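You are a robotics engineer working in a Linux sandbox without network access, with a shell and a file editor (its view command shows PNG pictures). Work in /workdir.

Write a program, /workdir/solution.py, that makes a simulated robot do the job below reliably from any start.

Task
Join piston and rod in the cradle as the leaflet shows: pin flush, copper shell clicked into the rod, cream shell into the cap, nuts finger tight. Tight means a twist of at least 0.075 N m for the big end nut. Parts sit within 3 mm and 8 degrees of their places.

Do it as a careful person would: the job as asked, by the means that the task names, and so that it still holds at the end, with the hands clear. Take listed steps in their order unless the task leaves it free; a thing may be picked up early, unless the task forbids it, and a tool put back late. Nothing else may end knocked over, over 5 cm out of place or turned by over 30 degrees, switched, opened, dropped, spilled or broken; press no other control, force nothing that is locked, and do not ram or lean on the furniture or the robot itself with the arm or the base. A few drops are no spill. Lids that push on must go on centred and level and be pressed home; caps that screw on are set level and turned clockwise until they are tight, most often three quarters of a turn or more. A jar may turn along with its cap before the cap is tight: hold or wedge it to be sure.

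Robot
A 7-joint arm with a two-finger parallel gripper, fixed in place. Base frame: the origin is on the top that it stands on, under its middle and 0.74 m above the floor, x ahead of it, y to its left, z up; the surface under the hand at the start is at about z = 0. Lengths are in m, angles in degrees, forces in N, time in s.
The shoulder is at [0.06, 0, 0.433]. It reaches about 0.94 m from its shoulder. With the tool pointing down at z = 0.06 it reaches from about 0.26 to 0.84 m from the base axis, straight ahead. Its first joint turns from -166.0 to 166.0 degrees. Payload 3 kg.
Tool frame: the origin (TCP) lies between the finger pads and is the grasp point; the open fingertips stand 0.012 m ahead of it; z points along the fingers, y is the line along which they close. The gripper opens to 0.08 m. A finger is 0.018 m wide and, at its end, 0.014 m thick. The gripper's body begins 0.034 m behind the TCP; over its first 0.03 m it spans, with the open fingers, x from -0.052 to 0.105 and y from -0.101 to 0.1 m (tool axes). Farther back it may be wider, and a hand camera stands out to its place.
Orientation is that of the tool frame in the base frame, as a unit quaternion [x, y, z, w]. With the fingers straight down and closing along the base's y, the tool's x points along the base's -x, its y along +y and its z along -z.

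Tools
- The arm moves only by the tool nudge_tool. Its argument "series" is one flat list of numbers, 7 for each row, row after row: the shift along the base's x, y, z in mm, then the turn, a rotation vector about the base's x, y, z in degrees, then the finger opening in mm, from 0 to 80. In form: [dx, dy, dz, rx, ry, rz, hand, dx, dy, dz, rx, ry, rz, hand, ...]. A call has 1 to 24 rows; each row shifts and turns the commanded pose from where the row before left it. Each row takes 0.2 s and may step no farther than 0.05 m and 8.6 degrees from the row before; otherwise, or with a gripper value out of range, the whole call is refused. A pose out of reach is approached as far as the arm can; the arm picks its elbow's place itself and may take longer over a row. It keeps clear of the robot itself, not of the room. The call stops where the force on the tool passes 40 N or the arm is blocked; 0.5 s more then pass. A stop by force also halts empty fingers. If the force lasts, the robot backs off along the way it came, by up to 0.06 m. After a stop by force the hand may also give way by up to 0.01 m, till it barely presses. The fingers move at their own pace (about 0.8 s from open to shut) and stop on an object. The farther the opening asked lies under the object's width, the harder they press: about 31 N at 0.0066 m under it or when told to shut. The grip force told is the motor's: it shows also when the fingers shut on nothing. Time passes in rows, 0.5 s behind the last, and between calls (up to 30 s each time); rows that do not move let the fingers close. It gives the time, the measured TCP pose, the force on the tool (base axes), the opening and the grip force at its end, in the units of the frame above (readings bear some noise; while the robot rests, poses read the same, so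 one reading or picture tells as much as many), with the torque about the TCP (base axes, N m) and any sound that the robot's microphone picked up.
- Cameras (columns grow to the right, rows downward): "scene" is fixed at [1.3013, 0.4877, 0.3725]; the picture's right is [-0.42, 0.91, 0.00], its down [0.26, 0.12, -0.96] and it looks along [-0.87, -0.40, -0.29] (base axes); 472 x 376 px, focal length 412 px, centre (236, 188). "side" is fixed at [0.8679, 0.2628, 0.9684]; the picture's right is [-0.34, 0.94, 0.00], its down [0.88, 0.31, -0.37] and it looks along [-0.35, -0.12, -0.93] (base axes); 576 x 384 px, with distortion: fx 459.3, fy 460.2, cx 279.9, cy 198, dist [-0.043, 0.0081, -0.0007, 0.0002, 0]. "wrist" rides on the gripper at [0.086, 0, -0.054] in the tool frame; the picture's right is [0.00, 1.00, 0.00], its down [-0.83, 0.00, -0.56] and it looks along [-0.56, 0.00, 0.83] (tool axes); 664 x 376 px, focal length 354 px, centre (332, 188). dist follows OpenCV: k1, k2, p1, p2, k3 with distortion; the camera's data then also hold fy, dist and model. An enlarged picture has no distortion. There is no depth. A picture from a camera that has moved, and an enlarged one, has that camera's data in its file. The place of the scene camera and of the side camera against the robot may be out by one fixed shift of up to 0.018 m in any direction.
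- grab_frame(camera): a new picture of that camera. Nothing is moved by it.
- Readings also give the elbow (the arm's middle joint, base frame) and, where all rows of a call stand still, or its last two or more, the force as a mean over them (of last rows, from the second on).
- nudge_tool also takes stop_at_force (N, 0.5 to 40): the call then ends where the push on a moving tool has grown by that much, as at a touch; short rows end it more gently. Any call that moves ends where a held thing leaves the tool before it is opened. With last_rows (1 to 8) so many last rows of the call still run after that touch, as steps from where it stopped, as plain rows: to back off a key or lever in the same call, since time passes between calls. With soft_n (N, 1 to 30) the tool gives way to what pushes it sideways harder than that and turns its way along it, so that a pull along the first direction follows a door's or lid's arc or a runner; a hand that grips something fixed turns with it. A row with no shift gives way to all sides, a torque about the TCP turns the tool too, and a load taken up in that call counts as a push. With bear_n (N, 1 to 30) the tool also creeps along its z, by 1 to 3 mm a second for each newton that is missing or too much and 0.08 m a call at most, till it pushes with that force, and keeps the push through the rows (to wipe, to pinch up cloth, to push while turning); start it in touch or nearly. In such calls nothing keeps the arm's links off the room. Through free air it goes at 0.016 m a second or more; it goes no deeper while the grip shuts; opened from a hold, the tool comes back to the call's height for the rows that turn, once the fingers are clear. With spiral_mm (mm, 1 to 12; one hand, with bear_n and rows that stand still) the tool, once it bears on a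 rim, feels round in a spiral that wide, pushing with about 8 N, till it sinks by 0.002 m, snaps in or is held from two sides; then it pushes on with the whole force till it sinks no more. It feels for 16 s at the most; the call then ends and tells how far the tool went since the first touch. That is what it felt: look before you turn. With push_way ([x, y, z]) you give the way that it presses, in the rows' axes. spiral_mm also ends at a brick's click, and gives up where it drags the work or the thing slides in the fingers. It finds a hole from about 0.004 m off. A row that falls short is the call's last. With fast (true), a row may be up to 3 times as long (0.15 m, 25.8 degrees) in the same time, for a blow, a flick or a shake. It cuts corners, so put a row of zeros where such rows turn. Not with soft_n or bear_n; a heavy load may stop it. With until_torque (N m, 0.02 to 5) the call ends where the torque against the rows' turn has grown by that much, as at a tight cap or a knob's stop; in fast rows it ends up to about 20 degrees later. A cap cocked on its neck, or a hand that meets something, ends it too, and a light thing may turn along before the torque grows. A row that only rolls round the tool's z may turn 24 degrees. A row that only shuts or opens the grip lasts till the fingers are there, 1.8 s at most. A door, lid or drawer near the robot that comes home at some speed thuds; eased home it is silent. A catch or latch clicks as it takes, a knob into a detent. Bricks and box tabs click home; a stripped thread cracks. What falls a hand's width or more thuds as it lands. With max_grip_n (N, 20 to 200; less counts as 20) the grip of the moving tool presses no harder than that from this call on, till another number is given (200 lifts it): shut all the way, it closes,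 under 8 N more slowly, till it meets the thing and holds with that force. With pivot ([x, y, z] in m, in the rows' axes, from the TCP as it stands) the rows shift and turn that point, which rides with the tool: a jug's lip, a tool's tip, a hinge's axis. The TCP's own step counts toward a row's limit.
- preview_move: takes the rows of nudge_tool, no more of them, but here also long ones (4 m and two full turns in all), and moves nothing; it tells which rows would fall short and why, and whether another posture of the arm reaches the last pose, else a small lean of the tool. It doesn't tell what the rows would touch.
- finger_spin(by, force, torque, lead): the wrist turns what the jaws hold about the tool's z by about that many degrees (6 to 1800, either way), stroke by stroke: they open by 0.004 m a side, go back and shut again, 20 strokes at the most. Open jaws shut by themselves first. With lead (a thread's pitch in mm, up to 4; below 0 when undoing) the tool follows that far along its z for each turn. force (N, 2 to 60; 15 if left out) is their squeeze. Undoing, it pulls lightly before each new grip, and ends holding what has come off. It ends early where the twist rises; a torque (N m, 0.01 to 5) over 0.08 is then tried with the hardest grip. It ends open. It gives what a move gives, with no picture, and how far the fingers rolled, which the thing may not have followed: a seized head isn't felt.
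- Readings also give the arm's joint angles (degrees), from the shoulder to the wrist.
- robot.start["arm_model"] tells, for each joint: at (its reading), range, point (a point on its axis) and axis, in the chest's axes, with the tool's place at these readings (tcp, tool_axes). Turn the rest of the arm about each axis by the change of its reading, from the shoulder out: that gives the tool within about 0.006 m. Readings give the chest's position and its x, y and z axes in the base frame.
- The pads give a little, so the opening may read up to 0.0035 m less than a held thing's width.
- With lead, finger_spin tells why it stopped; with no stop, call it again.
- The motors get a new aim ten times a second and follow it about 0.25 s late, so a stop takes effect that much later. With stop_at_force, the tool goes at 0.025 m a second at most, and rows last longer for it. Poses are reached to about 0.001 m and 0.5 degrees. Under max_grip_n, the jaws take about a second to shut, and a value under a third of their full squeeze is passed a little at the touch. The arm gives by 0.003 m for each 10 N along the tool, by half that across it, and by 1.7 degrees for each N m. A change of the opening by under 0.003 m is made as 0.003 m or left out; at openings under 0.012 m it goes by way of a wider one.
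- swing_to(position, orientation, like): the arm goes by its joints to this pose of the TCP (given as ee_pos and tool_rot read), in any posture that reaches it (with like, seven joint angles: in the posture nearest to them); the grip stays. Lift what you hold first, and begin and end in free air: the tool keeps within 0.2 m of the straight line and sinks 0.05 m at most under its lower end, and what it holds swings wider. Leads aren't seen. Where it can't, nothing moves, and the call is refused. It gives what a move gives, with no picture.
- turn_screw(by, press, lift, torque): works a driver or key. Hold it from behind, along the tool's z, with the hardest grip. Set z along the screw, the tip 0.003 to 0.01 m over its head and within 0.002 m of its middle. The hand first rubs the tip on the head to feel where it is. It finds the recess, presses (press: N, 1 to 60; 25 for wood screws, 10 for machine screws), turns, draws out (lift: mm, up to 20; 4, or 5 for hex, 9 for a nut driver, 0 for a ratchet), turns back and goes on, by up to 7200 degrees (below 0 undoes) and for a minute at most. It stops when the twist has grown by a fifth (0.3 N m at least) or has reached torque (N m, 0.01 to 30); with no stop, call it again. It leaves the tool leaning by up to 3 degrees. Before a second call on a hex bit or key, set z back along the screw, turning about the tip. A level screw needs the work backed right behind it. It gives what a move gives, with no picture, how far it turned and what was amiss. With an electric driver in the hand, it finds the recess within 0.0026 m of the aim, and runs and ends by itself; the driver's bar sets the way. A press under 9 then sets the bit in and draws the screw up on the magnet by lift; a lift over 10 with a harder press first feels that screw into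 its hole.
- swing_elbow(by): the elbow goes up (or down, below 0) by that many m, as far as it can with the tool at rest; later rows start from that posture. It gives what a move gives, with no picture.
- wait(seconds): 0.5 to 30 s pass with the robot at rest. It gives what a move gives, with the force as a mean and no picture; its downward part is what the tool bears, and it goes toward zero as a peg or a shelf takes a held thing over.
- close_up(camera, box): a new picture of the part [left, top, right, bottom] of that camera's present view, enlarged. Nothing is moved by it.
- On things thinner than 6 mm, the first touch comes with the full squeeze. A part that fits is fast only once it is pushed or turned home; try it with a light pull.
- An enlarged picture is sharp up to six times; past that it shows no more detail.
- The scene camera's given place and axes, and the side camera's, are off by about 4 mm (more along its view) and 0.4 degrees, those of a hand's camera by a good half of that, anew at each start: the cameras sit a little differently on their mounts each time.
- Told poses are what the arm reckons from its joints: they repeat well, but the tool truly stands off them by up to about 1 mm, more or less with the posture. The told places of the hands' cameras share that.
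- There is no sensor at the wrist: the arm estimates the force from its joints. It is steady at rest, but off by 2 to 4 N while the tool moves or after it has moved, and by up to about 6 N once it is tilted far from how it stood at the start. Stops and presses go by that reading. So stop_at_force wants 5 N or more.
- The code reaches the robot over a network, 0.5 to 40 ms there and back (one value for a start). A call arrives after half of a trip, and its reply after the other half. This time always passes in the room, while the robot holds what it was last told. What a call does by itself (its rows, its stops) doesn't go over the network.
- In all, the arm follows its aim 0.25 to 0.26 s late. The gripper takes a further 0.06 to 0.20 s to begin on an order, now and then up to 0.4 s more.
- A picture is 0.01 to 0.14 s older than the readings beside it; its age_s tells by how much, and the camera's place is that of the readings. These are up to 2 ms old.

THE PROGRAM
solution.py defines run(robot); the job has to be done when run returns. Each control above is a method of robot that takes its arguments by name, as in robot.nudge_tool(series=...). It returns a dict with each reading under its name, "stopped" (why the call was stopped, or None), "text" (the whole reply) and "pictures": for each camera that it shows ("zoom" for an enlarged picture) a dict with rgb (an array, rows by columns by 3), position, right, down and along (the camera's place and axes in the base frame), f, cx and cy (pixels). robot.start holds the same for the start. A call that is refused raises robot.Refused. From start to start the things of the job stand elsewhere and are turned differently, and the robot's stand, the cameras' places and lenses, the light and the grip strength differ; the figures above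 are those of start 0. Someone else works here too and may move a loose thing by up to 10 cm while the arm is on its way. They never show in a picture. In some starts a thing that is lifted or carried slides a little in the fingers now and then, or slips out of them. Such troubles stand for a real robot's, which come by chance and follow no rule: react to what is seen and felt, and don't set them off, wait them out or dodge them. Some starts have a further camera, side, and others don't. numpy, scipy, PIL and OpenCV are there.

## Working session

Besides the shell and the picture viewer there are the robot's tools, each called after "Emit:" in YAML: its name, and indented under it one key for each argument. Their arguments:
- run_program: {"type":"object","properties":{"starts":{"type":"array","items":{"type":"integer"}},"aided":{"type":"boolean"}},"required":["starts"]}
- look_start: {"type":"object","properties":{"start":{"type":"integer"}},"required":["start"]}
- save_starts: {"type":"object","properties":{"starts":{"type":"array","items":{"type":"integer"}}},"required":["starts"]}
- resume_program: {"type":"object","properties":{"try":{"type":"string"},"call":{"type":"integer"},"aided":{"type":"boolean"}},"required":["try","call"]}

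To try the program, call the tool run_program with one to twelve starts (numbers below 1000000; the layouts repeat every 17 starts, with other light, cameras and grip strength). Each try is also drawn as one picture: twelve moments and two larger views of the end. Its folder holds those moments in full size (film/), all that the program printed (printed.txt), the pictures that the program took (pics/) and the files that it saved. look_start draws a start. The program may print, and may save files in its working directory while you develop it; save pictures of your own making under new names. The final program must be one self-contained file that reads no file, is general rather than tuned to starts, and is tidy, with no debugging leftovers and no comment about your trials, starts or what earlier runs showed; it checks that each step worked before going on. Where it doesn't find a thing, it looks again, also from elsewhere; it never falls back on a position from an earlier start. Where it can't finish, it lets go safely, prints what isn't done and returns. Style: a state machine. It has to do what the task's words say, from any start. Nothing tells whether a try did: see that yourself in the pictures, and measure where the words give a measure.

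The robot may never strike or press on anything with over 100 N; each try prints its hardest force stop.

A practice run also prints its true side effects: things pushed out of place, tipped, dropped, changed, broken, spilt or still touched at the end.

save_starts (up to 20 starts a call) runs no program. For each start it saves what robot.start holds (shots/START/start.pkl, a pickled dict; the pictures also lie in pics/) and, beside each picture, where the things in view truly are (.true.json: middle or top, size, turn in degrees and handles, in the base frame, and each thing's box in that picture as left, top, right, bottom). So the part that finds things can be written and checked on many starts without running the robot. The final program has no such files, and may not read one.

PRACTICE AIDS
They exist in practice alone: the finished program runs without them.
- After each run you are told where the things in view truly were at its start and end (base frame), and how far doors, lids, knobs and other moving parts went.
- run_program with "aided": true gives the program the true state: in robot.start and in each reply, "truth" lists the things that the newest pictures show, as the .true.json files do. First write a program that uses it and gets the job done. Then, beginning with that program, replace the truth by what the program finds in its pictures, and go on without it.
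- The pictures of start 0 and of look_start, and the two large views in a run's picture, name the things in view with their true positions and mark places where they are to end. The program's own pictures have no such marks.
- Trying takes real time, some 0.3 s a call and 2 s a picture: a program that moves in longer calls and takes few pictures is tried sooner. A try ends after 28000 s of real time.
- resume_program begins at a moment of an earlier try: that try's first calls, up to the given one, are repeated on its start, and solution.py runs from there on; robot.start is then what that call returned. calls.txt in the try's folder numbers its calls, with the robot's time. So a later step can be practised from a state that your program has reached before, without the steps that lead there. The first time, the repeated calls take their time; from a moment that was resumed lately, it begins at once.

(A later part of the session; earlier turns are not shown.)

```bash
cd /workdir && tail -5 /tmp/w1.txt /tmp/w2.txt; pkill -f drops.py; cat src/g_hand.py src/i_job.py
```

```text
# ---------------------------------------------------------------------------------- handling

@dataclass
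class Plan:
    cost: float
    grasp: Grasp
    pick_posture: np.ndarray
    path: list                  # poses of the part, from free air to where it is let go
    place_posture: np.ndarray
    tools: list                 # the tool's poses where it takes the part and where it lets go
    outcome: np.ndarray = None  # where a part that is only laid down will come to rest


def cheapest(picks):
    return min((cost for cost, _ in picks.values()), default=np.inf)


class Hand:
    """Picks parts up, carries them and lets them go."""
    STANDOFF = shift(z=-42)
    MAKESHIFTS = ([(10, 0, 0, 0)], [(0, 0, 16, 0), (0, 0, 0, 5)], [(0, 0, 32, 0)],
                  [(0, 0, a, 5) for a in (16, -16, 32, -32)])       # the pads' skew, and their shift aside in mm

    def __init__(self, arm, bench, sight):
        self.arm, self.bench, self.sight = arm, bench, sight
        self.part = None
        self.plan = None
        self.hold = None        # the held part's pose in the tool's frame
        self.origin = None      # where the held part was taken from
        self.regrets = []       # poses of the tool in plans that failed

    def room(self, tools, opening, touched, without=()):
        """The room (mm) that the hand has at each pose; the fingers may meet the touched parts."""
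        bench, tools = self.bench, np.reshape(tools, (-1, 4, 4))
        room = (HAND + WRIST).gap(tools, bench.obstacles(*without)) - 2
        free = room > 0
        tips, things = fingers(opening), bench.things(*touched, *without) + CHOCKS.at(bench.board)
        grazing = np.interp(tips.gap(tools[free], bench.supports()), [-1, -0.1, 0], [0, 3, 30])
        room[free] = np.min([room[free], 2 * tips.gap(tools[free], things) - 2, grazing], 0)
        return room

    def costs(self, paths, openings, touched, without=()):
        """What it costs to take the tool along each path, and the posture at each path's beginning."""
        if not len(paths):
            return np.zeros(0), np.zeros((0, 7))
        paths, openings = np.array(paths), np.array(openings)
        room, costs, postures = np.full(len(paths), 30.0), np.full(len(paths), np.inf), np.zeros((len(paths), 7))
        for stage, opening in product(range(paths.shape[1])[::-1], set(openings)):
            live = (room > 0) & (openings == opening)
            room[live] = np.minimum(room[live], self.room(paths[live, stage], opening, touched, without))
        live = room > 0
        if live.any():
            arm, obstacles = self.arm.kinematics, self.bench.obstacles(*without)
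            q, strain = arm.postures(paths[live, -1], obstacles)
            for stage in range(paths.shape[1] - 1)[::-1]:
                q, reached = arm.solve(paths[live, stage], q, ease=0.02)
                strain = np.where(reached, np.maximum(strain, arm.strain(q)), np.inf)
            costs[live], postures[live] = strain + 3 * np.exp(-room[live] / 4), q
        for T in self.regrets:
            unlike = (paths[:, -1, :3] - T[:3]) / [0.4, 0.4, 0.4, 0.02]
            costs += 3 * np.exp(-(unlike ** 2).sum((1, 2)))
        return costs, postures

    def picks(self, part, grasps, hosts=()):
        """The grasps by which a part can be taken from where it lies, each with its cost and posture."""
        stages = np.array([self.STANDOFF, shift(z=-20), shift()])
        paths = [part.pose @ grasp.taking @ stages for grasp in grasps]
        costs, postures = self.costs(paths, [grasp.opening for grasp in grasps], [part, *hosts])
        return {grasp: (cost + grasp.cost, q) for grasp, cost, q in zip(grasps, costs, postures) if np.isfinite(cost)}

    def any_picks(self, part, hosts=()):
        """All picks of a part; where it is hard to get at, those with the pads askew or to one side as well."""
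        grasps = part.grasps + part.other_grasps
        picks = self.picks(part, grasps, hosts)
        for more, makeshifts in enumerate(self.MAKESHIFTS, 1):
            if cheapest(picks) > 2.5 + more:
                odd = [Grasp(grasp.tool @ shift(x=side * aside), grasp.width, grasp.cost + more, side * np.array(skew))
                       for grasp, (*skew, aside), side in product(grasps, makeshifts, (1, -1)) if grasp.width < 65]
                picks.update(self.picks(part, odd, hosts))
        return picks

    def plans(self, part, picks, options, hosts=(), batch=150):
        """Those of the options (grasp, path of the part, cost) that the arm can carry out, the cheap ones first."""
        options = sorted(((cost + picks[grasp][0], grasp, path) for grasp, path, cost in options if grasp in picks),
                         key=lambda option: option[0])
        for first in range(0, len(options), batch):
            some = options[first:first + batch]
            tools = np.array([np.array(path) @ grasp.tool for _, grasp, path in some])
            tools = np.insert(tools, -1, tools[:, -1] @ self.STANDOFF, 1)       # the hand also has to get away
            costs, postures = self.costs(tools, [grasp.opening for _, grasp, _ in some], hosts, [part])
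            plans = [Plan(cost + more + 0.05 * np.abs(picks[grasp][1] - q).sum(), grasp, picks[grasp][1], path, q,
                          [part.pose @ grasp.taking, path[-1] @ grasp.tool])
                     for (cost, grasp, path), more, q in zip(some, costs, postures) if np.isfinite(more)]
            yield from sorted(plans, key=lambda plan: plan.cost)

    def pick(self, part, plan):
        """Take a part by the plan's grasp, after a last look that it is still there, and lift it."""
        arm, grasp = self.arm, plan.grasp
        arm.travel(part.pose @ grasp.taking @ self.STANDOFF, plan.pick_posture, self.bench.obstacles())
        arm.set_grip(grasp.opening)
        view = arm.picture(part.middle, part.shape.radius + 0.01)
        seen = self.sight.track(part, [view], [part.pose], 3, spread(0.7, 0.7), reach=1, sway=0)
        if seen.agreement < 0.45:
            raise Lost(part, 'has been moved')
        self.origin = moved(part.pose, apply(seen.pose, part.shape.middle) - part.middle + arm.drift(view))
        tool = self.origin @ grasp.taking
        arm.glide(tool @ shift(z=-28))
        if not arm.go(tool, step=2.5, stop_at_force=7) and apart(arm.pose, tool)[0] > 3.5:
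            arm.glide(tool @ self.STANDOFF)
            raise Setback(f'the fingers met something on their way to the {part.name}')
        arm.set_grip(0)
        if not -5 < arm.opening - grasp.width < 2.5:
            arm.set_grip(grasp.opening)
            self.withdraw()
            raise Setback(f'the fingers did not get the {part.name}')
        self.part, self.plan, self.hold = part, plan, inverse(arm.pose) @ tool @ inverse(grasp.tool)
        self.hold[1, 3] = inverse(grasp.tool)[1, 3]
        self.feel()
        self.lift()

    def lift(self):
        """Raise the held part straight up until it is free, and then draw it a little back as well."""
        part, away = self.part, (18 * EZ - 12 * self.arm.pose[:3, 2]) * MM
        ways = [[moved(part.pose, rise * MM * EZ + share * away) for share in (0, 0.5, 1)] for rise in (12, 24, 36, 48)]
        gaps = [part.shape.boxes.gap(way, self.bench.things(part)).min() for way in ways]
        self.move(*ways[np.argmax(np.greater(gaps, 2))][::2])

    def feel(self):
        """Make sure that the fingers still hold the part, and keep track of where it is."""
        part = self.part
        if self.arm.opening < self.plan.grasp.width - 5:
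            self.part = None
            raise Lost(part, 'has slipped out of the fingers')
        part.pose = self.arm.pose @ self.hold

    def move(self, *path, **options):
        """Take the held part straight through free air."""
        try:
            self.arm.glide(*[T @ inverse(self.hold) for T in path], **options)
        finally:
            self.feel()

    def push(self, *path, force=6):
        """Take the held part along a path on which it may meet something; returns the mm left to its end."""
        self.arm.go(*[T @ inverse(self.hold) for T in path], step=2.5, stop_at_force=force)
        self.feel()
        return apart(self.part.pose, path[-1])[0]

    def carry(self, place, posture):
        """Take the held part to a place in free air."""
        bench, load = self.bench, self.part.shape.boxes.at(self.hold)
        try:
            self.arm.travel(place @ inverse(self.hold), posture, bench.obstacles(self.part), load, bench.peril)
        finally:
            self.feel()

    def aim(self, hosts=(), ahead=0.0):
        """Measure how the part sits in the fingers, in one picture with the things that it is to meet."""
        arm, part = self.arm, self.part
        self.feel()
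        view = arm.picture(part.middle, part.shape.radius + 0.008 + ahead)
        grip, ray = inverse(self.hold), unit(part.middle - view.eye) * MM
        strays = [moved(arm.pose @ turn(y=a) @ self.hold, ray * k) for a in range(-21, 22, 3) for k in range(-6, 7, 3)]
        doubt = spread([1.5, 0.4, 1.5], [0.5, 3, 0.5])
        seen = self.sight.track(part, [view], strays, 10, doubt, hosts=hosts, about=grip)
        if seen.agreement < 0.4:
            raise Setback(f'the {part.name} has shifted in the fingers')
        self.hold = inverse(arm.pose) @ seen.pose
        self.feel()

    def cramped(self, place, hosts=()):
        """Whether the hand would hit something with the held part in a place."""
        return self.room(place @ inverse(self.hold), self.plan.grasp.opening, hosts, [self.part])[0] <= -3

    def landing(self, place, tool):
        """A place for the held part or, if it sits too crooked for that, where it comes with the tool as planned."""
        if not self.cramped(place):
            return place
        return max(tool @ self.hold, self.bench.rested(self.part.shape, tool @ self.hold), key=lambda T: T[2, 3])

    def set_down(self, place):
        """Lower the held part onto the bench and let it go."""
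        self.push(moved(place, -EZ * 0.3 * MM), force=5)
        self.release(10)
        self.withdraw()

    def put_back(self):
        """Lay the held part down where it came from or, if there is no way there, right under the hand."""
        place = self.landing(self.origin, self.plan.tools[0])
        try:
            self.carry(moved(place, EZ * 0.03), self.plan.pick_posture)
        except Unreachable:
            place = self.bench.rested(self.part.shape, self.part.pose)
        self.set_down(place)

    def back_off(self):
        """Draw the empty hand back and up from among the things, feeling its way."""
        arm, back = self.arm, self.arm.pose @ shift(z=-25)
        if arm.pose[2, 3] < 0.3:
            arm.set_grip(arm.opening + 6)
            arm.go(back, step=5, stop_at_force=8)
            arm.go(moved(arm.aim, EZ * 0.06), step=5, stop_at_force=8)

    def release(self, gap):
        self.arm.set_grip(self.plan.grasp.width + gap)
        self.part = None

    def withdraw(self, distance=40):
        self.arm.glide(self.arm.aim @ shift(z=-distance))

    def reach(self, paths, costs, opening, touched):
        """Bring the empty fingers to the beginning of the cheapest of some paths of the tool; returns that path."""
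        more, postures = self.costs(paths, [opening] * len(paths), touched)
        best = np.argmin(more + costs + 0.1 * np.abs(postures - self.arm.q).sum(1))
        if not np.isfinite(more[best]):
            raise Setback(f'the fingers cannot get at the {touched[0].name}')
        self.arm.travel(paths[best][0], postures[best], self.bench.obstacles())
        self.arm.set_grip(opening)
        return paths[best]


# ------------------------------------------------------------------------------ state machine

class Job:
    """The states of the job; each does its work and returns the next one."""
    PATIENCE = 12               # rounds that one step of the leaflet may take

    def __init__(self, robot):
        self.arm, self.bench = Arm(robot), Bench()
        self.sight = Sight(self.arm, self.bench)
        self.hand = Hand(self.arm, self.bench, self.sight)
        bench = self.bench
        self.steps = [SeatPiston(self, bench.piston, [bench.fixture]),
                      StandRod(self, bench.rod, [bench.piston, bench.fixture]),
                      InsertPin(self, bench.pin, [bench.piston, bench.rod]),
                      ClickShell(self, bench.copper, bench.rod, shift(z=ROD_LENGTH)),
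                      ClickShell(self, bench.cream, bench.cap, turn(y=180)),
                      FitCap(self, bench.cap, [bench.rod]),
                      RunNut(self, bench.nuts[0], 1),
                      RunNut(self, bench.nuts[1], -1)]
        self.precautions = [Clear(step, step.part) for step in self.steps[2:]]
        self.task = self.plan = None
        self.oriented = False
        self.rounds = Counter()

    def run(self):
        state = self.orient
        while state:
            try:
                state = state()
            except Lost as loss:
                print(f'Setback: {loss}.')
                loss.part.pose, loss.part.engaged = None, False
                state = self.recover
            except Setback as setback:
                print(f'Setback: {setback}.')
                self.hand.regrets += self.plan.tools if self.plan else []
                state = self.recover

    def undone(self):
        return [step for step in self.steps if not step.part.fitted]

    def orient(self):
        self.sight.find_cradle()
        self.sight.calibrate()
        self.oriented = True
        return self.choose

    def choose(self):
        self.plan = None
        if not self.undone():
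            return self.review
        self.task = step = self.undone()[0]
        if self.bench.missing():
            return self.search
        if step.part is self.bench.rod and self.precautions:
            return self.make_room
        self.rounds[step] += 1
        if self.rounds[step] > self.PATIENCE:
            return self.leave
        if step.part.engaged:
            return self.check
        self.task, self.plan = step.prepare()
        return self.fetch

    def search(self):
        """Find the missing parts; one that shows nowhere on the bench may have dropped into its seat."""
        if self.sight.survey():
            return self.choose
        step, missing = self.task, self.bench.missing()
        print(f'Setback: the {missing[0].name} is nowhere to be seen.')
        self.rounds['vain searches'] += 1
        if self.rounds['vain searches'] > 2:
            return self.leave
        if missing == [step.part] and step.seats():
            step.part.pose = step.seats()[0]
            return self.check
        return self.search

    def make_room(self):
        precaution = self.precautions[0]
        self.rounds[precaution] += 1
        if self.rounds[precaution] > 3 or not precaution.needed():
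            self.precautions.remove(precaution)
            return self.choose
        self.task, self.plan = precaution.prepare()
        return self.fetch

    def fetch(self):
        self.hand.pick(self.task.part, self.plan)
        self.hand.carry(self.plan.path[0], self.plan.place_posture)
        self.hand.aim()
        return self.fit

    def fit(self):
        self.task.fit(self.plan)
        return self.check

    def check(self):
        self.task.check()
        self.task.finish()
        return self.choose

    def review(self):
        """Make sure that the later steps have not undone the first ones."""
        for step in self.steps[:3]:
            try:
                step.check()
            except Setback as setback:
                print(f'In doubt: {setback}.')
        return self.leave

    def recover(self):
        self.plan = None
        self.rounds['setbacks'] += 1
        if self.rounds['setbacks'] > 3 * self.PATIENCE:
            return self.leave
        if self.hand.part:
            self.hand.put_back()
        self.hand.back_off()
        if not self.oriented:
            return self.orient
        with suppress(Unreachable):
            self.sight.follow_cradle()
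        return self.choose

    def leave(self):
        with suppress(Setback):
            if self.hand.part:
                self.hand.put_back()
        with suppress(Setback):
            if self.oriented:
                self.sight.retire()
        undone = ', '.join(step.part.name for step in self.undone())
        print(f'Not fitted: {undone}.' if undone else 'Piston and rod are joined.')


def run(robot):
    Job(robot).run()tail: option used in invalid context -- 5
```

```bash
cd /workdir && cat src/h_steps.py
```

```text
# ------------------------------------------------------------------------------------- steps

def tilt_of(tool):
    """How far the fingers lean from straight down; below zero where the camera is then under the hand."""
    return np.copysign(angle(tool[:3, 2], -EZ), tool[2, 0])


class Step:
    """One step of the leaflet: where a part belongs, how it gets there and how that is checked."""
    approach = ()               # the part's poses on its way in, relative to its seat
    retries = [(x * mm, y * mm) for mm in (0.8, 1.6) for x, y in [(1, 0), (-1, 0), (0, 1), (0, -1)]]    # mm aside
    removable = True            # whether a part that sits badly is taken out and fitted anew
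    rests = None                # the part's rests, if this step wants another one than its first

    def __init__(self, job, part, hosts=()):
        self.arm, self.bench, self.sight, self.hand = job.arm, job.bench, job.sight, job.hand
        self.part, self.hosts = part, hosts

    def seats(self):
        """The poses in which the part is fitted."""
        raise NotImplementedError

    def suits(self, tool):
        """What it costs to hold the part with this pose of the tool in the seat's frame; None if it won't do."""
        return 0

    def choices(self):
        """The seats that the part may be brought to."""
        return self.seats()

    def plan(self):
        options = [(grasp, [seat @ stage @ twin for stage in self.approach], cost)
                   for twin, grasp in product(self.part.twins, self.part.grasps)
                   if (cost := self.suits(twin @ grasp.tool)) is not None for seat in self.choices()]
        picks = self.hand.picks(self.part, list(dict.fromkeys(grasp for grasp, _, _ in options)), self.near_hosts())
        return next(self.hand.plans(self.part, picks, options, self.hosts), None)

    def near_hosts(self):
        """The hosts, if the part already lies on them."""
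        return self.hosts if any(apart(self.part.pose, seat)[0] < 35 for seat in self.seats()) else ()

    def measure_hosts(self):
        """Measure anew what the part goes onto: the cap lies loose, and the rod has play in its fork."""
        bench = self.bench
        if bench.cap in self.hosts:
            self.sight.measure(bench.cap)
        if bench.rod in self.hosts:
            seen = self.sight.examine(bench.rod, *StandRod.SIGHTING, [bench.fixture])
            if seen.agreement < 0.48:
                raise Setback('the rod is not where it was left')
            bench.rod.pose = seen.pose

    def prepare(self):
        """Measure what this step needs; returns the step that can be done now, with its plan."""
        self.measure_hosts()
        self.sight.measure(self.part)
        plan = self.plan()
        return (self, plan) if plan else LayDown(self, self.part, self.rests).prepare()

    def enter(self, hover, goal, slack, ahead=0.012):
        """Take the held part from where it hovers into a fit, aiming anew until it goes in; returns the mm left."""
        hand, way = self.hand, unit((goal - hover)[:3, 3])
        across = np.delete(goal[:3, :3], np.abs(way @ goal[:3, :3]).argmax(), 1)
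        for aside in [(0, 0), (0, 0), *self.retries]:
            hand.move(hover)
            hand.aim(self.hosts, ahead)
            if hand.cramped(goal, self.hosts):
                raise Setback(f'the {self.part.name} sits too crooked in the fingers')
            offset = across @ aside * MM
            hand.move(moved(hover, offset + way * 1.5 * MM))
            left = hand.push(moved(goal, offset))
            if left < slack:
                return left
        hand.move(hover)
        raise Stuck(f'the {self.part.name} does not go in')

    def let_go(self, gap=8):
        self.hand.release(gap)
        self.part.engaged = True

    def inspect(self, *how):
        """Measure the part in its seat; returns its shift (mm) and turn (degrees) from there."""
        part = self.part
        part.pose = seat = self.seats()[0]
        seen = self.sight.examine(part, *how, self.hosts)
        if seen.agreement < 0.45:
            raise Lost(part, 'is not in its place')
        part.pose = seen.pose
        error = inverse(seat) @ part.pose
        return error[:3, 3] / MM, Rotation.from_matrix(error[:3, :3]).as_rotvec(degrees=True)

    def require(self, condition, fault):
        if not condition:
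            self.part.engaged &= not self.removable
            raise Setback(f'the {self.part.name} {fault}')

    def finish(self):
        self.part.fitted = True

    def join(self, host):
        """Count the part as a piece of its host from now on."""
        host.shape = host.shape.joined(self.part.shape, inverse(host.pose) @ self.seats()[0])
        self.part.pose, self.part.fitted = None, True


class SeatPiston(Step):
    approach = shift(y=-35, z=30), shift(z=13), shift()

    def seats(self):
        return [self.bench.cradle @ PISTON_SEAT]

    def suits(self, tool):
        return abs(tilt_of(tool) + 24) / 20 if tool[1, 2] > 0.1 and tilt_of(tool) > -50 else None

    def fit(self, plan):
        _, hover, seat = plan.path
        floor = seat @ shift(z=-0.7)
        if self.enter(hover, floor, 7) > 2.5:
            self.hand.push(floor, force=9)
        self.let_go()
        self.hand.withdraw()

    def check(self):
        off, turned = self.inspect([(160, 210), range(-20, 201, 20), (45, 60)], spread(1.5, [2, 2, 4]),
                                   [shift(z=z) @ T for z in (0, 4) for T in wobbles(PISTON)])
        self.require(np.linalg.norm(off) < 2.2 and np.linalg.norm(turned) < 6, 'does not sit squarely in the cup')


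class StandRod(Step):
    approach = (turn(x=ROD_LEAN) @ shift(y=-12, z=50) @ turn(x=3), turn(x=ROD_LEAN) @ shift(z=29) @ turn(x=3),
                turn(x=ROD_LEAN + 3), shift())
    retries = [(side * mm, 0) for mm in (0.6, 1.2, 1.8, *np.arange(0.3, 2.2, 0.15), 2.5, 3) for side in (1, -1)]
    SIGHTING = ([(210, 260), [*range(-40, 61, 20), *range(120, 221, 20)], (20, 35)], spread(1.5, 2),
                [turn(x, y, z) for x, y, z in product(range(-6, 7, 2), repeat=3)])

    def seats(self):
        return [pose(apply(self.bench.piston.pose, EZ * PIN_HEIGHT * MM), (self.bench.cradle @ ROD_SEAT)[:3, :3])]

    def suits(self, tool):
        return abs(abs(tilt_of(tool)) - 72) / 15 + 2 * (tilt_of(tool) < 0) if 55 < abs(tilt_of(tool)) < 95 else None

    def fit(self, plan):
        _, hover, upright, seat = plan.path
        try:
            self.enter(hover, upright, 2.5)
        except Stuck:
            self.bench.piston.fitted = False        # it may have been turned in its cup
            raise
        axis = self.seats()[0][:3, 0]
        leaning = [pose(seat[:3, 3]) @ turn(*axis * a) @ pose(R=seat[:3, :3]) for a in (8, 6, 4, 2, 0.7)]
        self.hand.push(*leaning, force=8)
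        if apart(self.part.pose, seat)[1] > 4:
            self.hand.move(upright, hover)
            raise Stuck('the rod does not go into the fork')
        self.let_go()
        self.hand.withdraw()

    def check(self):
        off, turned = self.inspect(*self.SIGHTING)
        self.require(np.linalg.norm(off) < 2.8 and np.linalg.norm(turned) < 6, 'does not stand as it should')


class InsertPin(Step):
    approach = shift(x=-75, z=15), shift(x=-58), shift(x=-27)
    removable = False
    ends = ()                   # the seats along whose x the fingertips have room to push

    def seats(self):
        return [self.bench.piston.pose @ shift(z=PIN_HEIGHT) @ twin for twin in HALF_TURNS]

    def choices(self):
        return self.ends

    def suits(self, tool):
        if tool[0, 3] < 0 < tool[0, 2] and -34 < tilt_of(tool) < -14:
            return abs(tilt_of(tool) + 20) / 10 + 4 * abs(tool[2, 1])

    def pushes(self, seat):
        """The paths on which the shut fingertips can push the pin along a seat's x, and their costs."""
        paths, costs = [], []
        for aside, tilt, roll in product((0, 20, -20, 40, -40), range(28, 81, 4), (0, 180)):
            tool = turn(y=180 - tilt) @ turn(z=roll)
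            tips = apply(tool, fingertips(0).corners)
            nose = tips[tips[:, 0].argmax()] * [1, 0, 1]
            paths.append([seat @ turn(x=aside) @ shift(x=-PIN_LENGTH / 2 - back) @ pose(-nose) @ tool
                          for back in (50, 0)])
            costs.append((abs(tilt - 64) + abs(aside)) / 20)
        return paths, costs

    def prepare(self):
        efforts = [min(self.hand.costs(paths, [0] * len(paths), self.hosts, [self.part])[0] + costs)
                   for paths, costs in map(self.pushes, self.seats())]
        self.ends = [seat for seat, effort in zip(self.seats(), efforts) if effort <= min(efforts) + 1.5]
        return super().prepare()

    def fit(self, plan):
        _, hover, inside = plan.path
        self.enter(hover, inside, 3, 0)
        self.let_go()
        self.hand.withdraw()
        self.push_home(6)

    def push_home(self, force):
        """Push with shut fingertips until they meet the piston's boss, which leaves the pin flush with it."""
        arm = self.arm
        seat = max(self.seats(), key=lambda seat: seat[:3, 0] @ (seat - self.part.pose)[:3, 3])
        along, proud = seat[:3, 0], apart(seat, self.part.pose)[0]
        start, home = self.hand.reach(*self.pushes(seat), 0, [self.part, *self.hosts])
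        arm.glide(moved(home, -along * (proud + 5) * MM))
        arm.go(moved(home, along * 1 * MM), step=2.5, stop_at_force=force)
        arm.glide(start)
        arm.set_grip(60)

    def check(self):
        for pushes_left in (2, 1, 0):
            off, _ = self.inspect([(140, 190), (30, 45, 135, 150), (20, 35)], spread([3, 0.1, 0.1], 0.1),
                                  [shift(x=x) for x in range(-36, 37)])
            if abs(off[0]) < 1.8:
                return
            self.require(pushes_left, 'is not flush')
            self.push_home(11 - 2 * pushes_left)


class ClickShell(Step):
    approach = shift(z=45), shift(z=26), shift(z=2.5)

    def __init__(self, job, part, host, seat):
        super().__init__(job, part, [host])
        self.host, self.seat = host, seat

    def seats(self):
        seat = self.host.pose @ self.seat
        return [seat] if self.host.fitted or angle(seat[:3, 2], EZ) < 3 else []

    def prepare(self):
        self.arm.snapped = False
        self.measure_hosts()
        if self.seats():
            self.sight.measure(self.part)
            if plan := self.plan():
                return self, plan
        host_to_blame = not self.host.fitted and (not self.seats() or self.hand.picks(self.part, self.part.grasps))
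        return LayDown(self, self.host if host_to_blame else self.part).prepare()

    def fit(self, plan):
        _, hover, above = plan.path
        self.enter(hover, above, 2.5)
        self.let_go(4)
        self.press(above @ shift(z=-2.5) @ plan.grasp.tool)

    def press(self, tool):
        """Press the shell home with the shut fingertips."""
        arm = self.arm
        arm.glide(tool @ shift(z=-14))
        arm.set_grip(0)
        if not arm.snapped:
            arm.press(tool @ shift(z=4), 36)
        arm.glide(tool @ shift(z=-45))
        arm.set_grip(60)

    def check(self):
        for presses_left in (2, 1, 0):
            self.measure_hosts()
            if not self.seats():
                raise Lost(self.part, f'is no longer in the {self.host.name}')
            off, turned = self.inspect([(140, 190), range(0, 360, 20), (40, 55)], spread(1.5, [5, 1, 1]),
                                       [shift(z=z) @ turn(x=a) for z in range(5) for a in range(-24, 25, 3)])
            self.require(abs(off[0]) < 2.5 and np.abs(turned).max() < 7, 'lies askew')
            if (self.arm.snapped and abs(off[2]) < 2) or (not presses_left and abs(off[2]) < 0.5):
                return
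            self.require(presses_left, 'does not click in')
            tools = [self.seats()[0] @ grasp.tool for grasp in self.part.grasps]
            self.press(self.hand.reach([[T @ shift(z=-45), T] for T in tools], 0, 0, [self.part, self.host])[-1])

    def finish(self):
        self.join(self.host)


class FitCap(Step):
    approach = shift(z=62), shift(z=STUD_TOP - ROD_LENGTH + 4), shift()
    rests = [ON_FACE, UPRIGHT, UPSIDE_DOWN]

    def seats(self):
        return [self.bench.rod.pose @ shift(z=ROD_LENGTH)]

    def suits(self, tool):
        tilt = tilt_of(tool)
        return abs(tilt - 64) / 15 + 3 * (tilt < 0) if 0 < tilt < 85 or -50 < tilt < -30 else None

    def fit(self, plan):
        _, hover, seat = plan.path
        self.enter(hover, seat @ shift(z=-0.5), 4)
        self.let_go()
        self.hand.withdraw()

    def check(self):
        off, turned = self.inspect([(150, 200), [*range(-40, 41, 20), *range(140, 221, 20)], (20, 35)], spread(1.5, 2),
                                   [shift(z=z) @ turn(x=a) for z in range(0, 25, 2) for a in range(-9, 10, 3)])
        self.require(np.linalg.norm(off) < 2 and np.linalg.norm(turned) < 4, 'does not sit down on the rod')

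    def finish(self):
        self.join(self.bench.rod)


class RunNut(Step):
    approach = shift(z=35), shift(z=14), shift()
    removable = False
    START = 8.0                 # mm over its seat at which the nut meets the stud
    HIGH = 16.0                 # mm over the seat at which the tool can turn all round above the cap's back
    LOW = 14.0                  # mm over the seat at which it can turn by 30 degrees to either side of the bore
    TIGHT = 0.15                # N m

    def __init__(self, job, part, side):
        super().__init__(job, part, [job.bench.rod])
        self.side = side

    def seats(self):
        return [self.bench.rod.pose @ shift(y=self.side * STUD_Y, z=ROD_LENGTH + CAP_HEIGHT + NUT_HEIGHT / 2)]

    def suits(self, tool):
        return 3 * abs(tool[1, 1]) if tool[2, 2] < -0.99 else None

    def fit(self, plan):
        self.enter(plan.path[1], moved(plan.path[2], self.seats()[0][:3, 2] * (self.START - 2) * MM), 2.9, 0.015)
        self.hand.part, self.part.engaged = None, True
        self.spin(1080)
        self.hand.withdraw(20)

    def spin(self, by):
        """Turn the nut by so many degrees; returns whether it came tight."""
        reply = self.arm.call('finger_spin', by=float(by), force=20, lead=PITCH, torque=self.TIGHT)
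        self.arm.aim, self.arm.grip = self.arm.pose, self.arm.opening
        return 'torque' in (reply['stopped'] or '')

    def roll(self, T):
        """The angle, about the stud, from the rod's bore to the y of a frame."""
        x, y = (inverse(self.seats()[0]) @ T)[:2, 1]
        return np.degrees(np.arctan2(y, x))

    def tool(self, level, roll):
        return self.seats()[0] @ shift(z=level) @ turn(z=roll - 90) @ turn(y=180)

    def locate(self):
        """Measure the nut from where the hand is; returns its height and how far aside the tool has to aim."""
        part, seat = self.part, self.seats()[0]
        view = self.arm.picture(seat[:3, 3], 0.025)
        strays = [seat @ shift(z=z) @ turn(z=a) for z in range(10) for a in range(0, 60, 10)]
        seen = self.sight.track(part, [view], strays, 2, spread([0.5, 0.5, 2], [2, 2, 10]), hosts=self.hosts)
        if seen.agreement < 0.45:
            raise Lost(part, 'is not on its stud')
        part.pose = seen.pose
        off = (inverse(seat) @ part.pose)[:3, 3]
        return off[2] / MM, self.arm.drift(view) + seat[:3, :2] @ off[:2]

    def straddle(self, level, aside):
        """Put the open fingers beside the flats that lie most nearly across the bore; returns their roll."""
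        arm, flats = self.arm, (self.roll(self.part.pose) + 22) % 60 - 22
        now, least = self.roll(arm.pose), np.degrees(arm.q[6]) - 30         # leaves the wrist room for a stroke
        rolls = np.linspace(now, now + least + (flats - now - least) % 180, 4)
        path = [self.tool(max(level, self.HIGH) + 2, roll) for roll in rolls] + [self.tool(level, rolls[-1])]
        arm.glide(*[moved(T, aside) for T in path])
        return flats

    def run_down(self):
        """Turn the nut nearly down to its seat, with wide strokes above the cap's back."""
        for _ in range(5):
            height, aside = self.locate()
            if height < 0.9:
                return
            drop = min(height - 0.4, 3 * PITCH)
            self.straddle(max(self.HIGH + drop, self.LOW + height), aside)
            self.spin(360 * drop / PITCH)

    def tighten(self):
        """Turn the nut with short strokes beside the cap's back, until it refuses to go on time after time."""
        refusals = 0
        height, aside = self.locate()
        for _ in range(26):
            self.require(height < 1.5, 'does not run down its stud')
            flats = self.straddle(self.LOW + max(height, 0), aside)
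            stroke = min(flats + 30, 40)
            tight = self.spin(stroke)
            height, aside = self.locate()
            followed = (flats - self.roll(self.part.pose) + 10) % 60 - 10
            refusals = refusals + 1 if tight or followed < 0.4 * stroke else 0
            if refusals >= (2 if tight else 3) and height < 0.9:
                return
        raise Setback(f'the {self.part.name} does not come tight')

    def check(self):
        paths = [[self.tool(level, roll) for level in (45, 25)] for roll in (0, 180)]
        self.hand.reach(paths, 0, 21, [self.part, *self.hosts])
        self.run_down()
        self.tighten()
        self.hand.withdraw()

    def finish(self):
        self.join(self.bench.rod)


class LayDown(Step):
    """Lays a part down in another place or attitude, from which a step can be done."""

    def __init__(self, step, part, rests=None):
        super().__init__(step, part)
        self.step, self.rests = step, rests or part.rests

    def prepare(self):
        plan = self.plan()
        self.require(plan, 'cannot be got at')
        return self, plan

    def holds(self, picks, rest):
        """The best ways (cost, grasp, attitude, rest) to hold the part over level ground in or near a rest."""
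        part, ways = self.part, []
        about = pose(part.shape.middle)
        for up in np.unique(np.round([(rest @ twin)[2, :3] for twin in part.twins], 4) + 0, axis=0):
            lying = aligning(up, EZ)
            for grasp, lean in product(picks, (0, 5, -5, 10, -10, 15, -15, 20, -20)):
                attitude = lying @ about @ turn(*grasp.tool[:3, 1] * lean) @ inverse(about)
                tool = moved(attitude, -EZ * apply(attitude, part.shape.corners)[:, 2].min()) @ grasp.tool
                if tool[2, 2] < -0.4:
                    room = (HAND + WRIST).gap(tool, LEVEL)[0] - 2
                    if room > 1 and fingers(grasp.opening).gap(tool, LEVEL)[0] > -1:
                        cost = picks[grasp][0] + abs(lean) / 5 + 3 * np.exp(-room / 4)
                        ways.append((cost, grasp, attitude, lying, lean))
        return sorted(ways, key=lambda way: way[0])[:6]

    def ways(self, picks, rest):
        """Plans that lay the part in a rest, the cheap ones first and each with another outcome."""
        part, bench, options, places, outcomes = self.part, self.bench, [], {}, set()
        choices = product(self.holds(picks, rest), bench.free_spots(part), range(0, 360, 30))
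        for (_, grasp, attitude, lying, lean), (cost, spot), yaw in choices:
            frame = pose(spot) @ turn(z=yaw) @ pose(-apply(lying, part.shape.middle))
            low = bench.rested(part.shape, frame @ attitude)
            path = [moved(low, EZ * 0.04), low]
            places[id(path)] = bench.rested(part.shape, frame @ lying)
            options.append((grasp, path, cost + abs(lean) / 5))
        for plan in self.hand.plans(part, picks, options):
            plan.outcome = places[id(plan.path)]
            if (outcome := plan.outcome.round(3).tobytes()) not in outcomes:
                outcomes.add(outcome)
                yield plan

    def prospect(self, place):
        """What the step would cost with the part in some place."""
        with self.bench.supposing({self.part: place}):
            plan = self.step.plan()
        return plan.cost if plan else np.inf

    def far_prospect(self, place):
        """What it would cost to take the part from some place and lay it in the rest that the step wants."""
        part = self.part
        with self.bench.supposing({part: place}):
            holds = self.holds(self.hand.picks(part, part.grasps + part.other_grasps), self.rests[0])
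        return holds[0][0] if holds else np.inf

    def plan(self):
        """A way to where the step can be done; else to where it can after one more; else any way."""
        picks = self.hand.any_picks(self.part, self.step.near_hosts())
        for prospect, rest in product([self.prospect, self.far_prospect, lambda place: 0], self.rests):
            rated = ((plan.cost + prospect(plan.outcome), plan) for plan in islice(self.ways(picks, rest), 40))
            if hopeful := list(islice(((cost, plan) for cost, plan in rated if np.isfinite(cost)), 5)):
                return min(hopeful, key=lambda pair: pair[0])[1]

    def fit(self, plan):
        low = self.hand.landing(plan.path[-1], plan.tools[-1])
        self.hand.move(moved(low, EZ * 8 * MM))
        self.hand.set_down(low)
        self.part.pose = plan.outcome

    def check(self):
        self.sight.measure(self.part)

    def finish(self):
        """Laying a part down completes no step."""


class Clear(LayDown):
    """Moves a part in good time from a place where the standing rod would shut it off."""

    def assembly(self):
        bench, rod = self.bench, self.bench.cradle @ ROD_SEAT
        return {bench.piston: bench.cradle @ PISTON_SEAT, bench.rod: rod, bench.cap: rod @ shift(z=ROD_LENGTH)}

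    def needed(self):
        with self.bench.supposing({**self.assembly(), self.part: moved(self.part.pose, -0.7 * MM * EZ)}):
            later = cheapest(self.hand.any_picks(self.part))
        return later > 3 and later > cheapest(self.hand.any_picks(self.part)) + 1

    def prepare(self):
        self.sight.measure(self.part)
        return super().prepare()

    def prospect(self, place):
        with self.bench.supposing({**self.assembly(), self.part: place}):
            return cheapest(self.hand.picks(self.part, self.part.grasps))
```

```bash
cd /workdir && cat src/e_bench.py dev/harness.py
```

```text
# ------------------------------------------------------------------------------------- bench

@dataclass(eq=False)
class Grasp:
    tool: np.ndarray            # the tool's pose in the part's frame
    width: float                # mm between the pads
    cost: float
    skew: tuple = (0, 0, 0)     # the turn by which the pads stand off square until they shut

    @property
    def taking(self):
        return self.tool @ turn(*self.skew)

    @property
    def opening(self):
        slant = np.radians(abs(self.skew[2]))
        return min(self.width / np.cos(slant) + 18 * np.tan(slant) + 10, 80)


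def fan(centre, width, depths, cost=0.0, angles=range(0, 360, 4)):
    """Grasps that close along the y of a frame in a part, from all round and with the camera on either side.

    The tool stays back from the frame's origin by one of the depths; the first ones are the best.
    """
    return [Grasp(centre @ turn(y=180 + a) @ shift(z=-back) @ turn(z=roll), width, cost + 0.4 * rank)
            for a in angles for rank, back in enumerate(depths) for roll in (0, 180)]


ALONG_BORE = turn(z=90)
UPRIGHT, UPSIDE_DOWN, ON_FACE, ON_FLANK = np.eye(4), turn(y=180), turn(y=90), turn(x=90)
HALF_TURNS = [np.eye(4), turn(z=180)]


@dataclass(eq=False)
class Part:
    name: str
    shape: Shape
    rests: list             # the ways that it can lie, beginning with the one that it is first wanted in
    twins: list             # turns that leave it looking the same
    grasps: list            # grasps by which it can be fitted
    other_grasps: list      # grasps that only serve to lay it down differently
    pose: np.ndarray = None
    engaged: bool = False   # whether it has been left in its place, to be driven home or checked
    fitted: bool = False

    @property
    def middle(self):
        return apply(self.pose, self.shape.middle)


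def shell(name):
    by_faces = [grasp for a in range(-75, 76, 15) for grasp in
                fan(turn(x=a) @ shift(z=-21.5) @ ALONG_BORE, 19.6, [5, 9, 12], 0.5, range(-60, 61, 10))]
    by_wall = [grasp for a in range(-60, 61, 20) for grasp in
               fan(turn(x=a) @ shift(z=-19.45) @ ON_FLANK, 4.1, [4, 8], 4, (70, 90, 110, 250, 270, 290))]
    return Part(name, SHELL, [UPRIGHT, ON_FACE, UPSIDE_DOWN], HALF_TURNS,
                fan(shift(z=-21.5) @ ALONG_BORE, 19.6, [13.2], angles=[0]),
                by_faces + by_wall + fan(shift(z=-2), 43, [0, 4, 7, 12, 16], angles=range(0, 360, 6)))


def nut(name):
    flats = [turn(z=a) for a in range(0, 180, 60)]
    return Part(name, NUT, [UPRIGHT, ON_FLANK], [turn(y=a) @ turn(z=b) for a in (0, 180) for b in range(0, 360, 60)],
                [grasp for T in flats for grasp in fan(T, 13, [13.5], angles=[0, 180])],
                [grasp for T in flats for grasp in fan(T, 13, [7, 9.5, 12]) + fan(T @ ALONG_BORE, 15, [7, 9.5], 0.5)
                 + fan(T @ ALONG_BORE, 15, [12], 1.3, [*range(-60, 61, 4), *range(120, 241, 4)])]
                + fan(ON_FLANK, NUT_HEIGHT, [7, 9.5, 12], 0.5, range(0, 360, 10)))


class Bench:
    """What is known about the cradle and the parts."""

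    def __init__(self):
        self.fixture = Part('cradle', CRADLE, [], [], [], [])
        self.board = None       # the frame of the board and the table: the cradle's, as it was first found
        self.piston = Part('piston', PISTON, [UPRIGHT, ON_FLANK, UPSIDE_DOWN], HALF_TURNS,
                           fan(shift(z=PIN_HEIGHT) @ ALONG_BORE, 54, [3, 6]), fan(shift(z=32), 62, [0, 5], 0.5))
        self.rod = Part('rod', ROD, [ON_FACE, turn(x=103)], HALF_TURNS,
                        fan(shift(z=60), 25.8, [5]) + fan(shift(z=62) @ ALONG_BORE, 13, [5], 2),
                        fan(shift(z=96), 73, [5], 1) + fan(shift(z=40), 22.5, [5], 1.5))
        self.pin = Part('pin', PIN, [UPRIGHT, ON_FACE], [turn(z=a) @ turn(x=b) for a in (0, 180) for b in (0, -10, 10)],
                        [grasp for x in (-24, 24) for grasp in fan(shift(x=x), 16, [6, 7.5], angles=range(-44, 45, 4))],
                        [grasp for x in (0, -22, 22) for grasp in fan(shift(x=x), 16, [6, 7.5], abs(x) / 22)]
                        + fan(ALONG_BORE, PIN_LENGTH, [7.5, 10, 12], 1))
        self.copper, self.cream = shell('copper shell'), shell('cream shell')
        self.cap = Part('cap', CAP, [UPSIDE_DOWN, ON_FACE, UPRIGHT], HALF_TURNS,
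                        fan(shift(z=9.8), 74.8, [5, 7]),
                        fan(shift(z=22) @ ALONG_BORE, 20, [3, 7], 0.5)
                        + [grasp for y in (-29, 29) for closing, width in [(ALONG_BORE, 20), (ON_FLANK, CAP_HEIGHT)]
                           for grasp in fan(shift(y=y, z=9.8) @ closing, width, [4, 8], 1, range(0, 360, 8))])
        self.nuts = [nut('first nut'), nut('second nut')]
        self.parts = [self.piston, self.rod, self.cap, self.pin, self.copper, self.cream, *self.nuts]   # large first

    @property
    def cradle(self):
        return self.fixture.pose

    def known(self, *without):
        return [part for part in self.parts if part.pose is not None and part not in without]

    def missing(self):
        return [part for part in self.parts if part.pose is None and not part.fitted]

    @contextmanager
    def supposing(self, places):
        """The bench as it would be with some parts in other places."""
        before = {part: part.pose for part in places}
        for part, place in places.items():
            part.pose = place
        try:
            yield
        finally:
            for part, place in before.items():
                part.pose = place

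    def move_cradle(self, place):
        motion = place @ inverse(self.cradle)
        for part in [self.fixture, *(part for part in self.known() if part.engaged or part.fitted)]:
            part.pose = motion @ part.pose

    def supports(self):
        return (TABLE + BOARD).at(self.board)

    def things(self, *without):
        """The boxes of all that is known to stand on the table and the board."""
        furniture = STAND + (RAILS + LEAFLET).at(self.board) + (FIXTURE + BOLTS).at(self.cradle)
        return sum((part.shape.boxes.at(part.pose) for part in self.known(*without)), furniture)

    def obstacles(self, *without):
        """All that the arm has to keep off, with the room that missing parts might take."""
        return self.supports() + self.things(*without) + (CLUTTER if self.missing() else CHOCKS).at(self.board)

    def scenery(self, *without):
        """The shapes that may hide a part from the camera."""
        return [(part.shape, part.pose) for part in [self.fixture, *self.known()] if part not in without]

    def ground(self, points):
        """The height of the table, the board or the cradle's plate under some points."""
        def within(frame, half):
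            return (np.abs(apply(inverse(frame), points)[..., :2]) < np.array(half) * MM).all(-1)

        under = [within(self.cradle, (80, 80)), within(self.board @ shift(y=-20), (310, 150))]
        return self.board[2, 3] + np.select(under, [PLATE_TOP, BOARD_TOP]) * MM

    def peril(self, points):
        """How likely a part that fell from some points would be to go over the table's front edge."""
        _, y, z = np.moveaxis(apply(inverse(self.board), points) / MM, -1, 0)
        return np.exp(-np.maximum(y - TABLE_FRONT, 0) / (10 + 0.3 * np.abs(z)))

    def rested(self, shape, T):
        """One or more poses, raised or lowered until the shape touches what is under it."""
        corners = shape.hull @ np.swapaxes(T[..., :3, :3], -1, -2) + T[..., None, :3, 3]
        T = T.copy()
        T[..., 2, 3] += (self.ground(corners) - corners[..., 2]).max(-1)
        return T

    def lying(self, part, spot, anyhow=False):
        """The poses in which a part may lie at a spot: in one of its rests or, if asked for, tilted as well."""
        ups = None if anyhow else [rest[2, :3] for rest in part.rests]
        return self.rested(part.shape, pose(spot) @ attitudes(part.shape, ups))

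    def free_spots(self, part, count=6):
        """Roomy places on the board within easy reach, each with its cost."""
        grid = product(range(-260, 261, 20), range(-130, 71, 20))
        spots = np.array([self.board @ shift(x, y, BOARD_TOP) for x, y in grid])
        things, size = self.things(part), part.shape.radius / MM
        low, high = (Boxes([[-1, 1, -1, 1, z, z + 50]]).gap(spots, things) for z in (1, 100))
        reach = np.hypot(spots[:, 0, 3] - 0.06, spots[:, 1, 3])
        costs = (4 * np.exp((size - low) / 20) + 6 * np.exp(-high / 80) + ((reach - 0.48) / 0.15) ** 2
                 + 2 * np.linalg.norm(spots[:, :3, 3] - part.middle, axis=1) + np.where(low > size + 3, 0, np.inf))
        chosen = []
        while len(chosen) < count and np.isfinite(costs.min()):
            chosen.append((costs.min(), spots[costs.argmin(), :3, 3]))
            costs[np.linalg.norm(spots[:, :3, 3] - chosen[-1][1], axis=1) < 0.07] = np.inf
        return chosen

    def settled(self, part):
        """The part's pose without what a picture cannot tell: a round part's roll and a flat one's slight tilt."""
        T, up = part.pose, part.pose[2, :3]
        if part.shape is PIN:
            return T @ turn(x=np.degrees(np.arctan2(-up[1], up[2])))
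        if part.shape is SHELL and abs(up[0]) < 0.1:
            rests = [unit(up * [0, 1, 1])]
        else:
            rests = [(rest @ twin)[2, :3] for rest in part.rests for twin in part.twins]
        nearest = min(rests, key=lambda rest: angle(rest, up))
        if angle(nearest, up) > 3:
            return T
        about = pose(part.shape.middle)
        return T @ about @ aligning(nearest, up) @ inverse(about)


# ======================= dev harness
import pickle, time, os, sys, traceback
from PIL import Image
np.set_printoptions(precision=2, suppress=True, linewidth=200)
BASE_CALLS = 0
class Proxy:
    def __init__(self, robot, n):
        self._r, self.n, self.start, self.Refused = robot, n, robot.start, robot.Refused
        self.truth = {}
    def __getattr__(self, name):
        def f(**a):
            self.n += 1
            t = time.time()
            r = getattr(self._r, name)(**a)
            if name not in ('close_up', 'grab_frame'):
                ser = np.reshape(a['series'], (-1, 7)) if 'series' in a else None
                opts = {k: v for k, v in a.items() if k not in ('series', 'position', 'orientation', 'like')}
                std = ('clock', 'ee_pos', 'tool_rot', 'force', 'wrist_torque', 'opening', 'grasp_force', 'joint', 'elbow', 'chest', 'truth', 'mean force', 'stops so far')
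                extra = [l for l in r['text'].splitlines() if not l.startswith(std) and l != r['stopped']]
                if VERBOSE and name != 'swing_to' or extra or r['stopped']:
                    print(f' #{self.n} {name}', '' if ser is None else f'{ser[:, :6].sum(0)} g{ser[-1, 6]:.0f}', opts or '',
                      np.array(r['ee_pos']) * 1000, 'F', r['force'], 'T', r['wrist_torque'], f"o{r['opening']*1000:.1f}/{r['grasp_force']}",
                      np.round(r['joint angles']).astype(int).tolist() if name == 'swing_to' else '', (r['stopped'] or '').replace('the force on the tool changed by as much as was asked; the commanded pose now lies on the row', 'FORCE')[:200], extra or '')
            return r
        return f
VERBOSE = False
def draw(view, things):
    im = np.uint8(np.clip(np.exp(view.tone) - 20, 0, 255))
    for k, (shape, T) in enumerate(things):
        pts, _ = view.visible(shape, T, things[:k] + things[k + 1:], count=500)
        for x, y in view.project(apply(T, pts)):
            im[int(round(y)), int(round(x))] = (255, 0, 255) if k else (0, 255, 0)
    return im
_picture = Arm.picture
def picture(self, *a, **k):
    v = _picture(self, *a, **k); v.n = self.robot.n; return v
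Arm.picture = picture
def overlay(self, part, views, T):
    for v in views:
        Image.fromarray(draw(v, [(part.shape, T)] + self.bench.scenery(part))).save(f'ov_{v.n:04d}.jpg', quality=90)
_track = Sight.track
def track(self, part, views, *a, **k):
    f = _track(self, part, views, *a, **k)
    d = inverse(part.pose) @ f.pose
    print(f'  track {part.name} {[v.n for v in views]} {f.agreement:.2f}/{f.evidence:.0f} moved', (apply(d, part.shape.middle) - part.shape.middle) / MM, Rotation.from_matrix(d[:3, :3]).as_rotvec(degrees=True), 'sway', (views[-1].pose - views[-1].nominal)[:3, 3] / MM)
    overlay(self, part, views, f.pose)
    return f
Sight.track = track
_measure = Sight.measure
def measure(self, part):
    before = part.middle
    try: views = _measure(self, part)
    except Setback as e:
        print('  measure failed', e, self.arm.robot.n, apply(inverse(self.bench.cradle), before) / MM); raise
    o = self.bench.scenery(part)
    print(f'  measure {part.name} {[v.n for v in views]} {agreement(part.shape, part.pose, views, o):.2f}/{evidence(part.shape, part.pose, views, o):.0f}', apply(inverse(self.bench.cradle), part.middle) / MM, 'up', part.pose[2, :3], 'moved', (part.middle - before) / MM)
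    overlay(self, part, views, part.pose)
    return views
Sight.measure = measure
_fit_cradle = Sight.fit_cradle
def fit_cradle(self, T):
    f = _fit_cradle(self, T); print('  cradle', self.arm.robot.n, round(f.agreement, 2), f.pose[:3, 3] / MM, round(self.heading(f.pose), 1)); return f
Sight.fit_cradle = fit_cradle
def save(job):
    a = job.arm
    pickle.dump(dict(start={k: v for k, v in a.robot.start.items() if k != 'truth'}, corr=a.correction, aim=a.aim, grip=a.grip, cradle=job.bench.cradle, board=job.bench.board,
        parts=[(p.pose, p.fitted) for p in job.bench.parts], solids=[p.shape.solids if len(p.shape.solids) != len(q.shape.solids) else None for p, q in zip(job.bench.parts, Bench().parts)]), open(f'state_{a.robot.n}.pkl', 'wb'))
    print('== saved', a.robot.n, 't', a.reply['clock'], 'real', round(time.time() - T0), 'cpu', round(time.process_time()))
T0 = time.time()
def begin(robot, cls, path=None):
    if not path:
        return cls(Proxy(robot, 0))
    st = pickle.load(open('/workdir/runs/' + path, 'rb'))
    p = Proxy(robot, int(path.split('_')[-1][:-4])); now = p.start; p.start = st['start']
    job = cls(p); job.arm.read(now); job.arm.correction, job.arm.aim, job.arm.grip, job.bench.fixture.pose = st['corr'], st['aim'], st['grip'], st['cradle']
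    for part, (T, f) in zip(job.bench.parts, st['parts']): part.pose, part.fitted = T, f
    for part, s in zip(job.bench.parts, st['solids']):
        if s: part.shape = Shape(s)
    job.oriented = True; job.bench.board = st.get('board', st['cradle'])
    for part in job.bench.parts: part.engaged = part.fitted
    return job
def from_truth(job, things):
    b = job.bench; nuts = list(b.nuts)
    names = {'slipper piston': b.piston, 'forged rod': b.rod, 'big end cap': b.cap, 'copper rod shell': b.copper, 'cream cap shell': b.cream, 'bright piston pin': b.pin}
    h = job.sight.heading(b.cradle)
    for t in things:
        p = nuts.pop() if t['name'] == 'big end nut' else names.get(t['name'])
        if not p: continue
        R = turn(z=t['yaw']) @ p.rests[0]
        if p is b.rod: R = turn(z=h + (t['yaw'] - h - 83 + 90) % 180 - 90) @ ON_FACE
        if p is b.pin: R = turn(z=h)
        p.pose = pose(t['centre']) @ R @ pose(-p.shape.middle)
class Dev(Job):
    def choose(self):
        if getattr(self, 'saved', None) != self.arm.robot.n: save(self)
        self.saved = self.arm.robot.n
        return super().choose()
    def fetch(self):
        p = self.plan
        print('plan', type(self.task).__name__, self.task.part.name, f'cost {p.cost:.1f} w{p.grasp.width} skew {p.grasp.skew} tilt {tilt_of(p.tools[0]):.0f} > {tilt_of(p.tools[1]):.0f}', np.degrees(p.pick_posture).round(), np.degrees(p.place_posture).round())
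        return super().fetch()
    def recover(self):
        if self.rounds['setbacks'] >= MAX_SETBACKS: return self.leave
        return super().recover()
MAX_SETBACKS = 16
def run(robot):
    try: begin(robot, Dev).run()
    except Exception: print(traceback.format_exc(), show=True)
def why(job, tools, opening, touched, without=()):
    b = job.bench
    obs = dict(table=TABLE.at(b.cradle), board=BOARD.at(b.cradle), stand=STAND, **{n: B.at(b.cradle) for n, B in dict(rails=RAILS, chocks=CHOCKS, fixture=FIXTURE, bolts=BOLTS, leaflet=LEAFLET).items()}, **{p.name: p.shape.boxes.at(p.pose) for p in b.known(*without)})
    for T in tools:
        out = [(bn, n, round(float(g), 1)) for bn, body in dict(hand=HAND, wrist=WRIST, fingers=fingers(opening)).items() for n, B in obs.items()
               if (g := body.gap(T, B)[0]) < 2.5 and not (bn == 'fingers' and (n in [p.name for p in touched] or n in ('table', 'board') and g > -1.5))]
        print('   ', out, job.arm.kinematics.postures(T, b.obstacles(*without))[1])
import builtins
_log = []
def print(*a, show=False):
    open('log.txt', 'a').write(' '.join(map(str, a)) + '\n')
    if show or str(a[0]).startswith(('Setback', 'Not fitted', 'Piston and', 'In doubt')): builtins.print(*a)
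_redness = redness
def redness(v, T):
    r = _redness(v, T); print('  redness', round(float(r), 2)); return r

def wrap(cls, name, after):
    old = getattr(cls, name)
    def new(self, *a, **k):
        r = old(self, *a, **k); after(self, r, *a, **k); return r
    setattr(cls, name, new)
wrap(Arm, 'press', lambda s, r, target, force: print('press', (s.pose - target)[:3, 3] / MM, s.force, s.snapped))
wrap(Hand, 'push', lambda s, r, *p, **k: print('push', s.part.name, round(r, 2), round(apart(s.part.pose, p[-1])[1], 1)))
wrap(Step, 'inspect', lambda s, r, *a: print('inspect', s.part.name, *r))
wrap(RunNut, 'spin', lambda s, r, by: print('spin', round(by), (inverse(s.seats()[0]) @ s.arm.pose)[:3, 3] / MM, round(s.roll(s.arm.pose)), round(np.degrees(s.arm.q[6]))))
wrap(RunNut, 'locate', lambda s, r: print('nut at', (inverse(s.seats()[0]) @ s.part.pose)[:3, 3] / MM, round(s.roll(s.part.pose), 1)))
_fit = Sight.fit
def fit(self, part, views, *a, **k):
    f = _fit(self, part, views, *a, **k)
    if part is self.bench.fixture and self.bench.board is not None and len(views) == 1:
        print('  cradle fit', views[0].n, f'{f.agreement:.2f}/{f.evidence:.0f}', np.array(apart(self.bench.cradle, f.pose))); overlay(self, part, views, f.pose)
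    return f
Sight.fit = fit
wrap(Bench, 'move_cradle', lambda s, r, T: print('cradle moved to', T[:3, 3] / MM, round(np.degrees(np.arctan2(T[1, 0], T[0, 0])), 2)))
```

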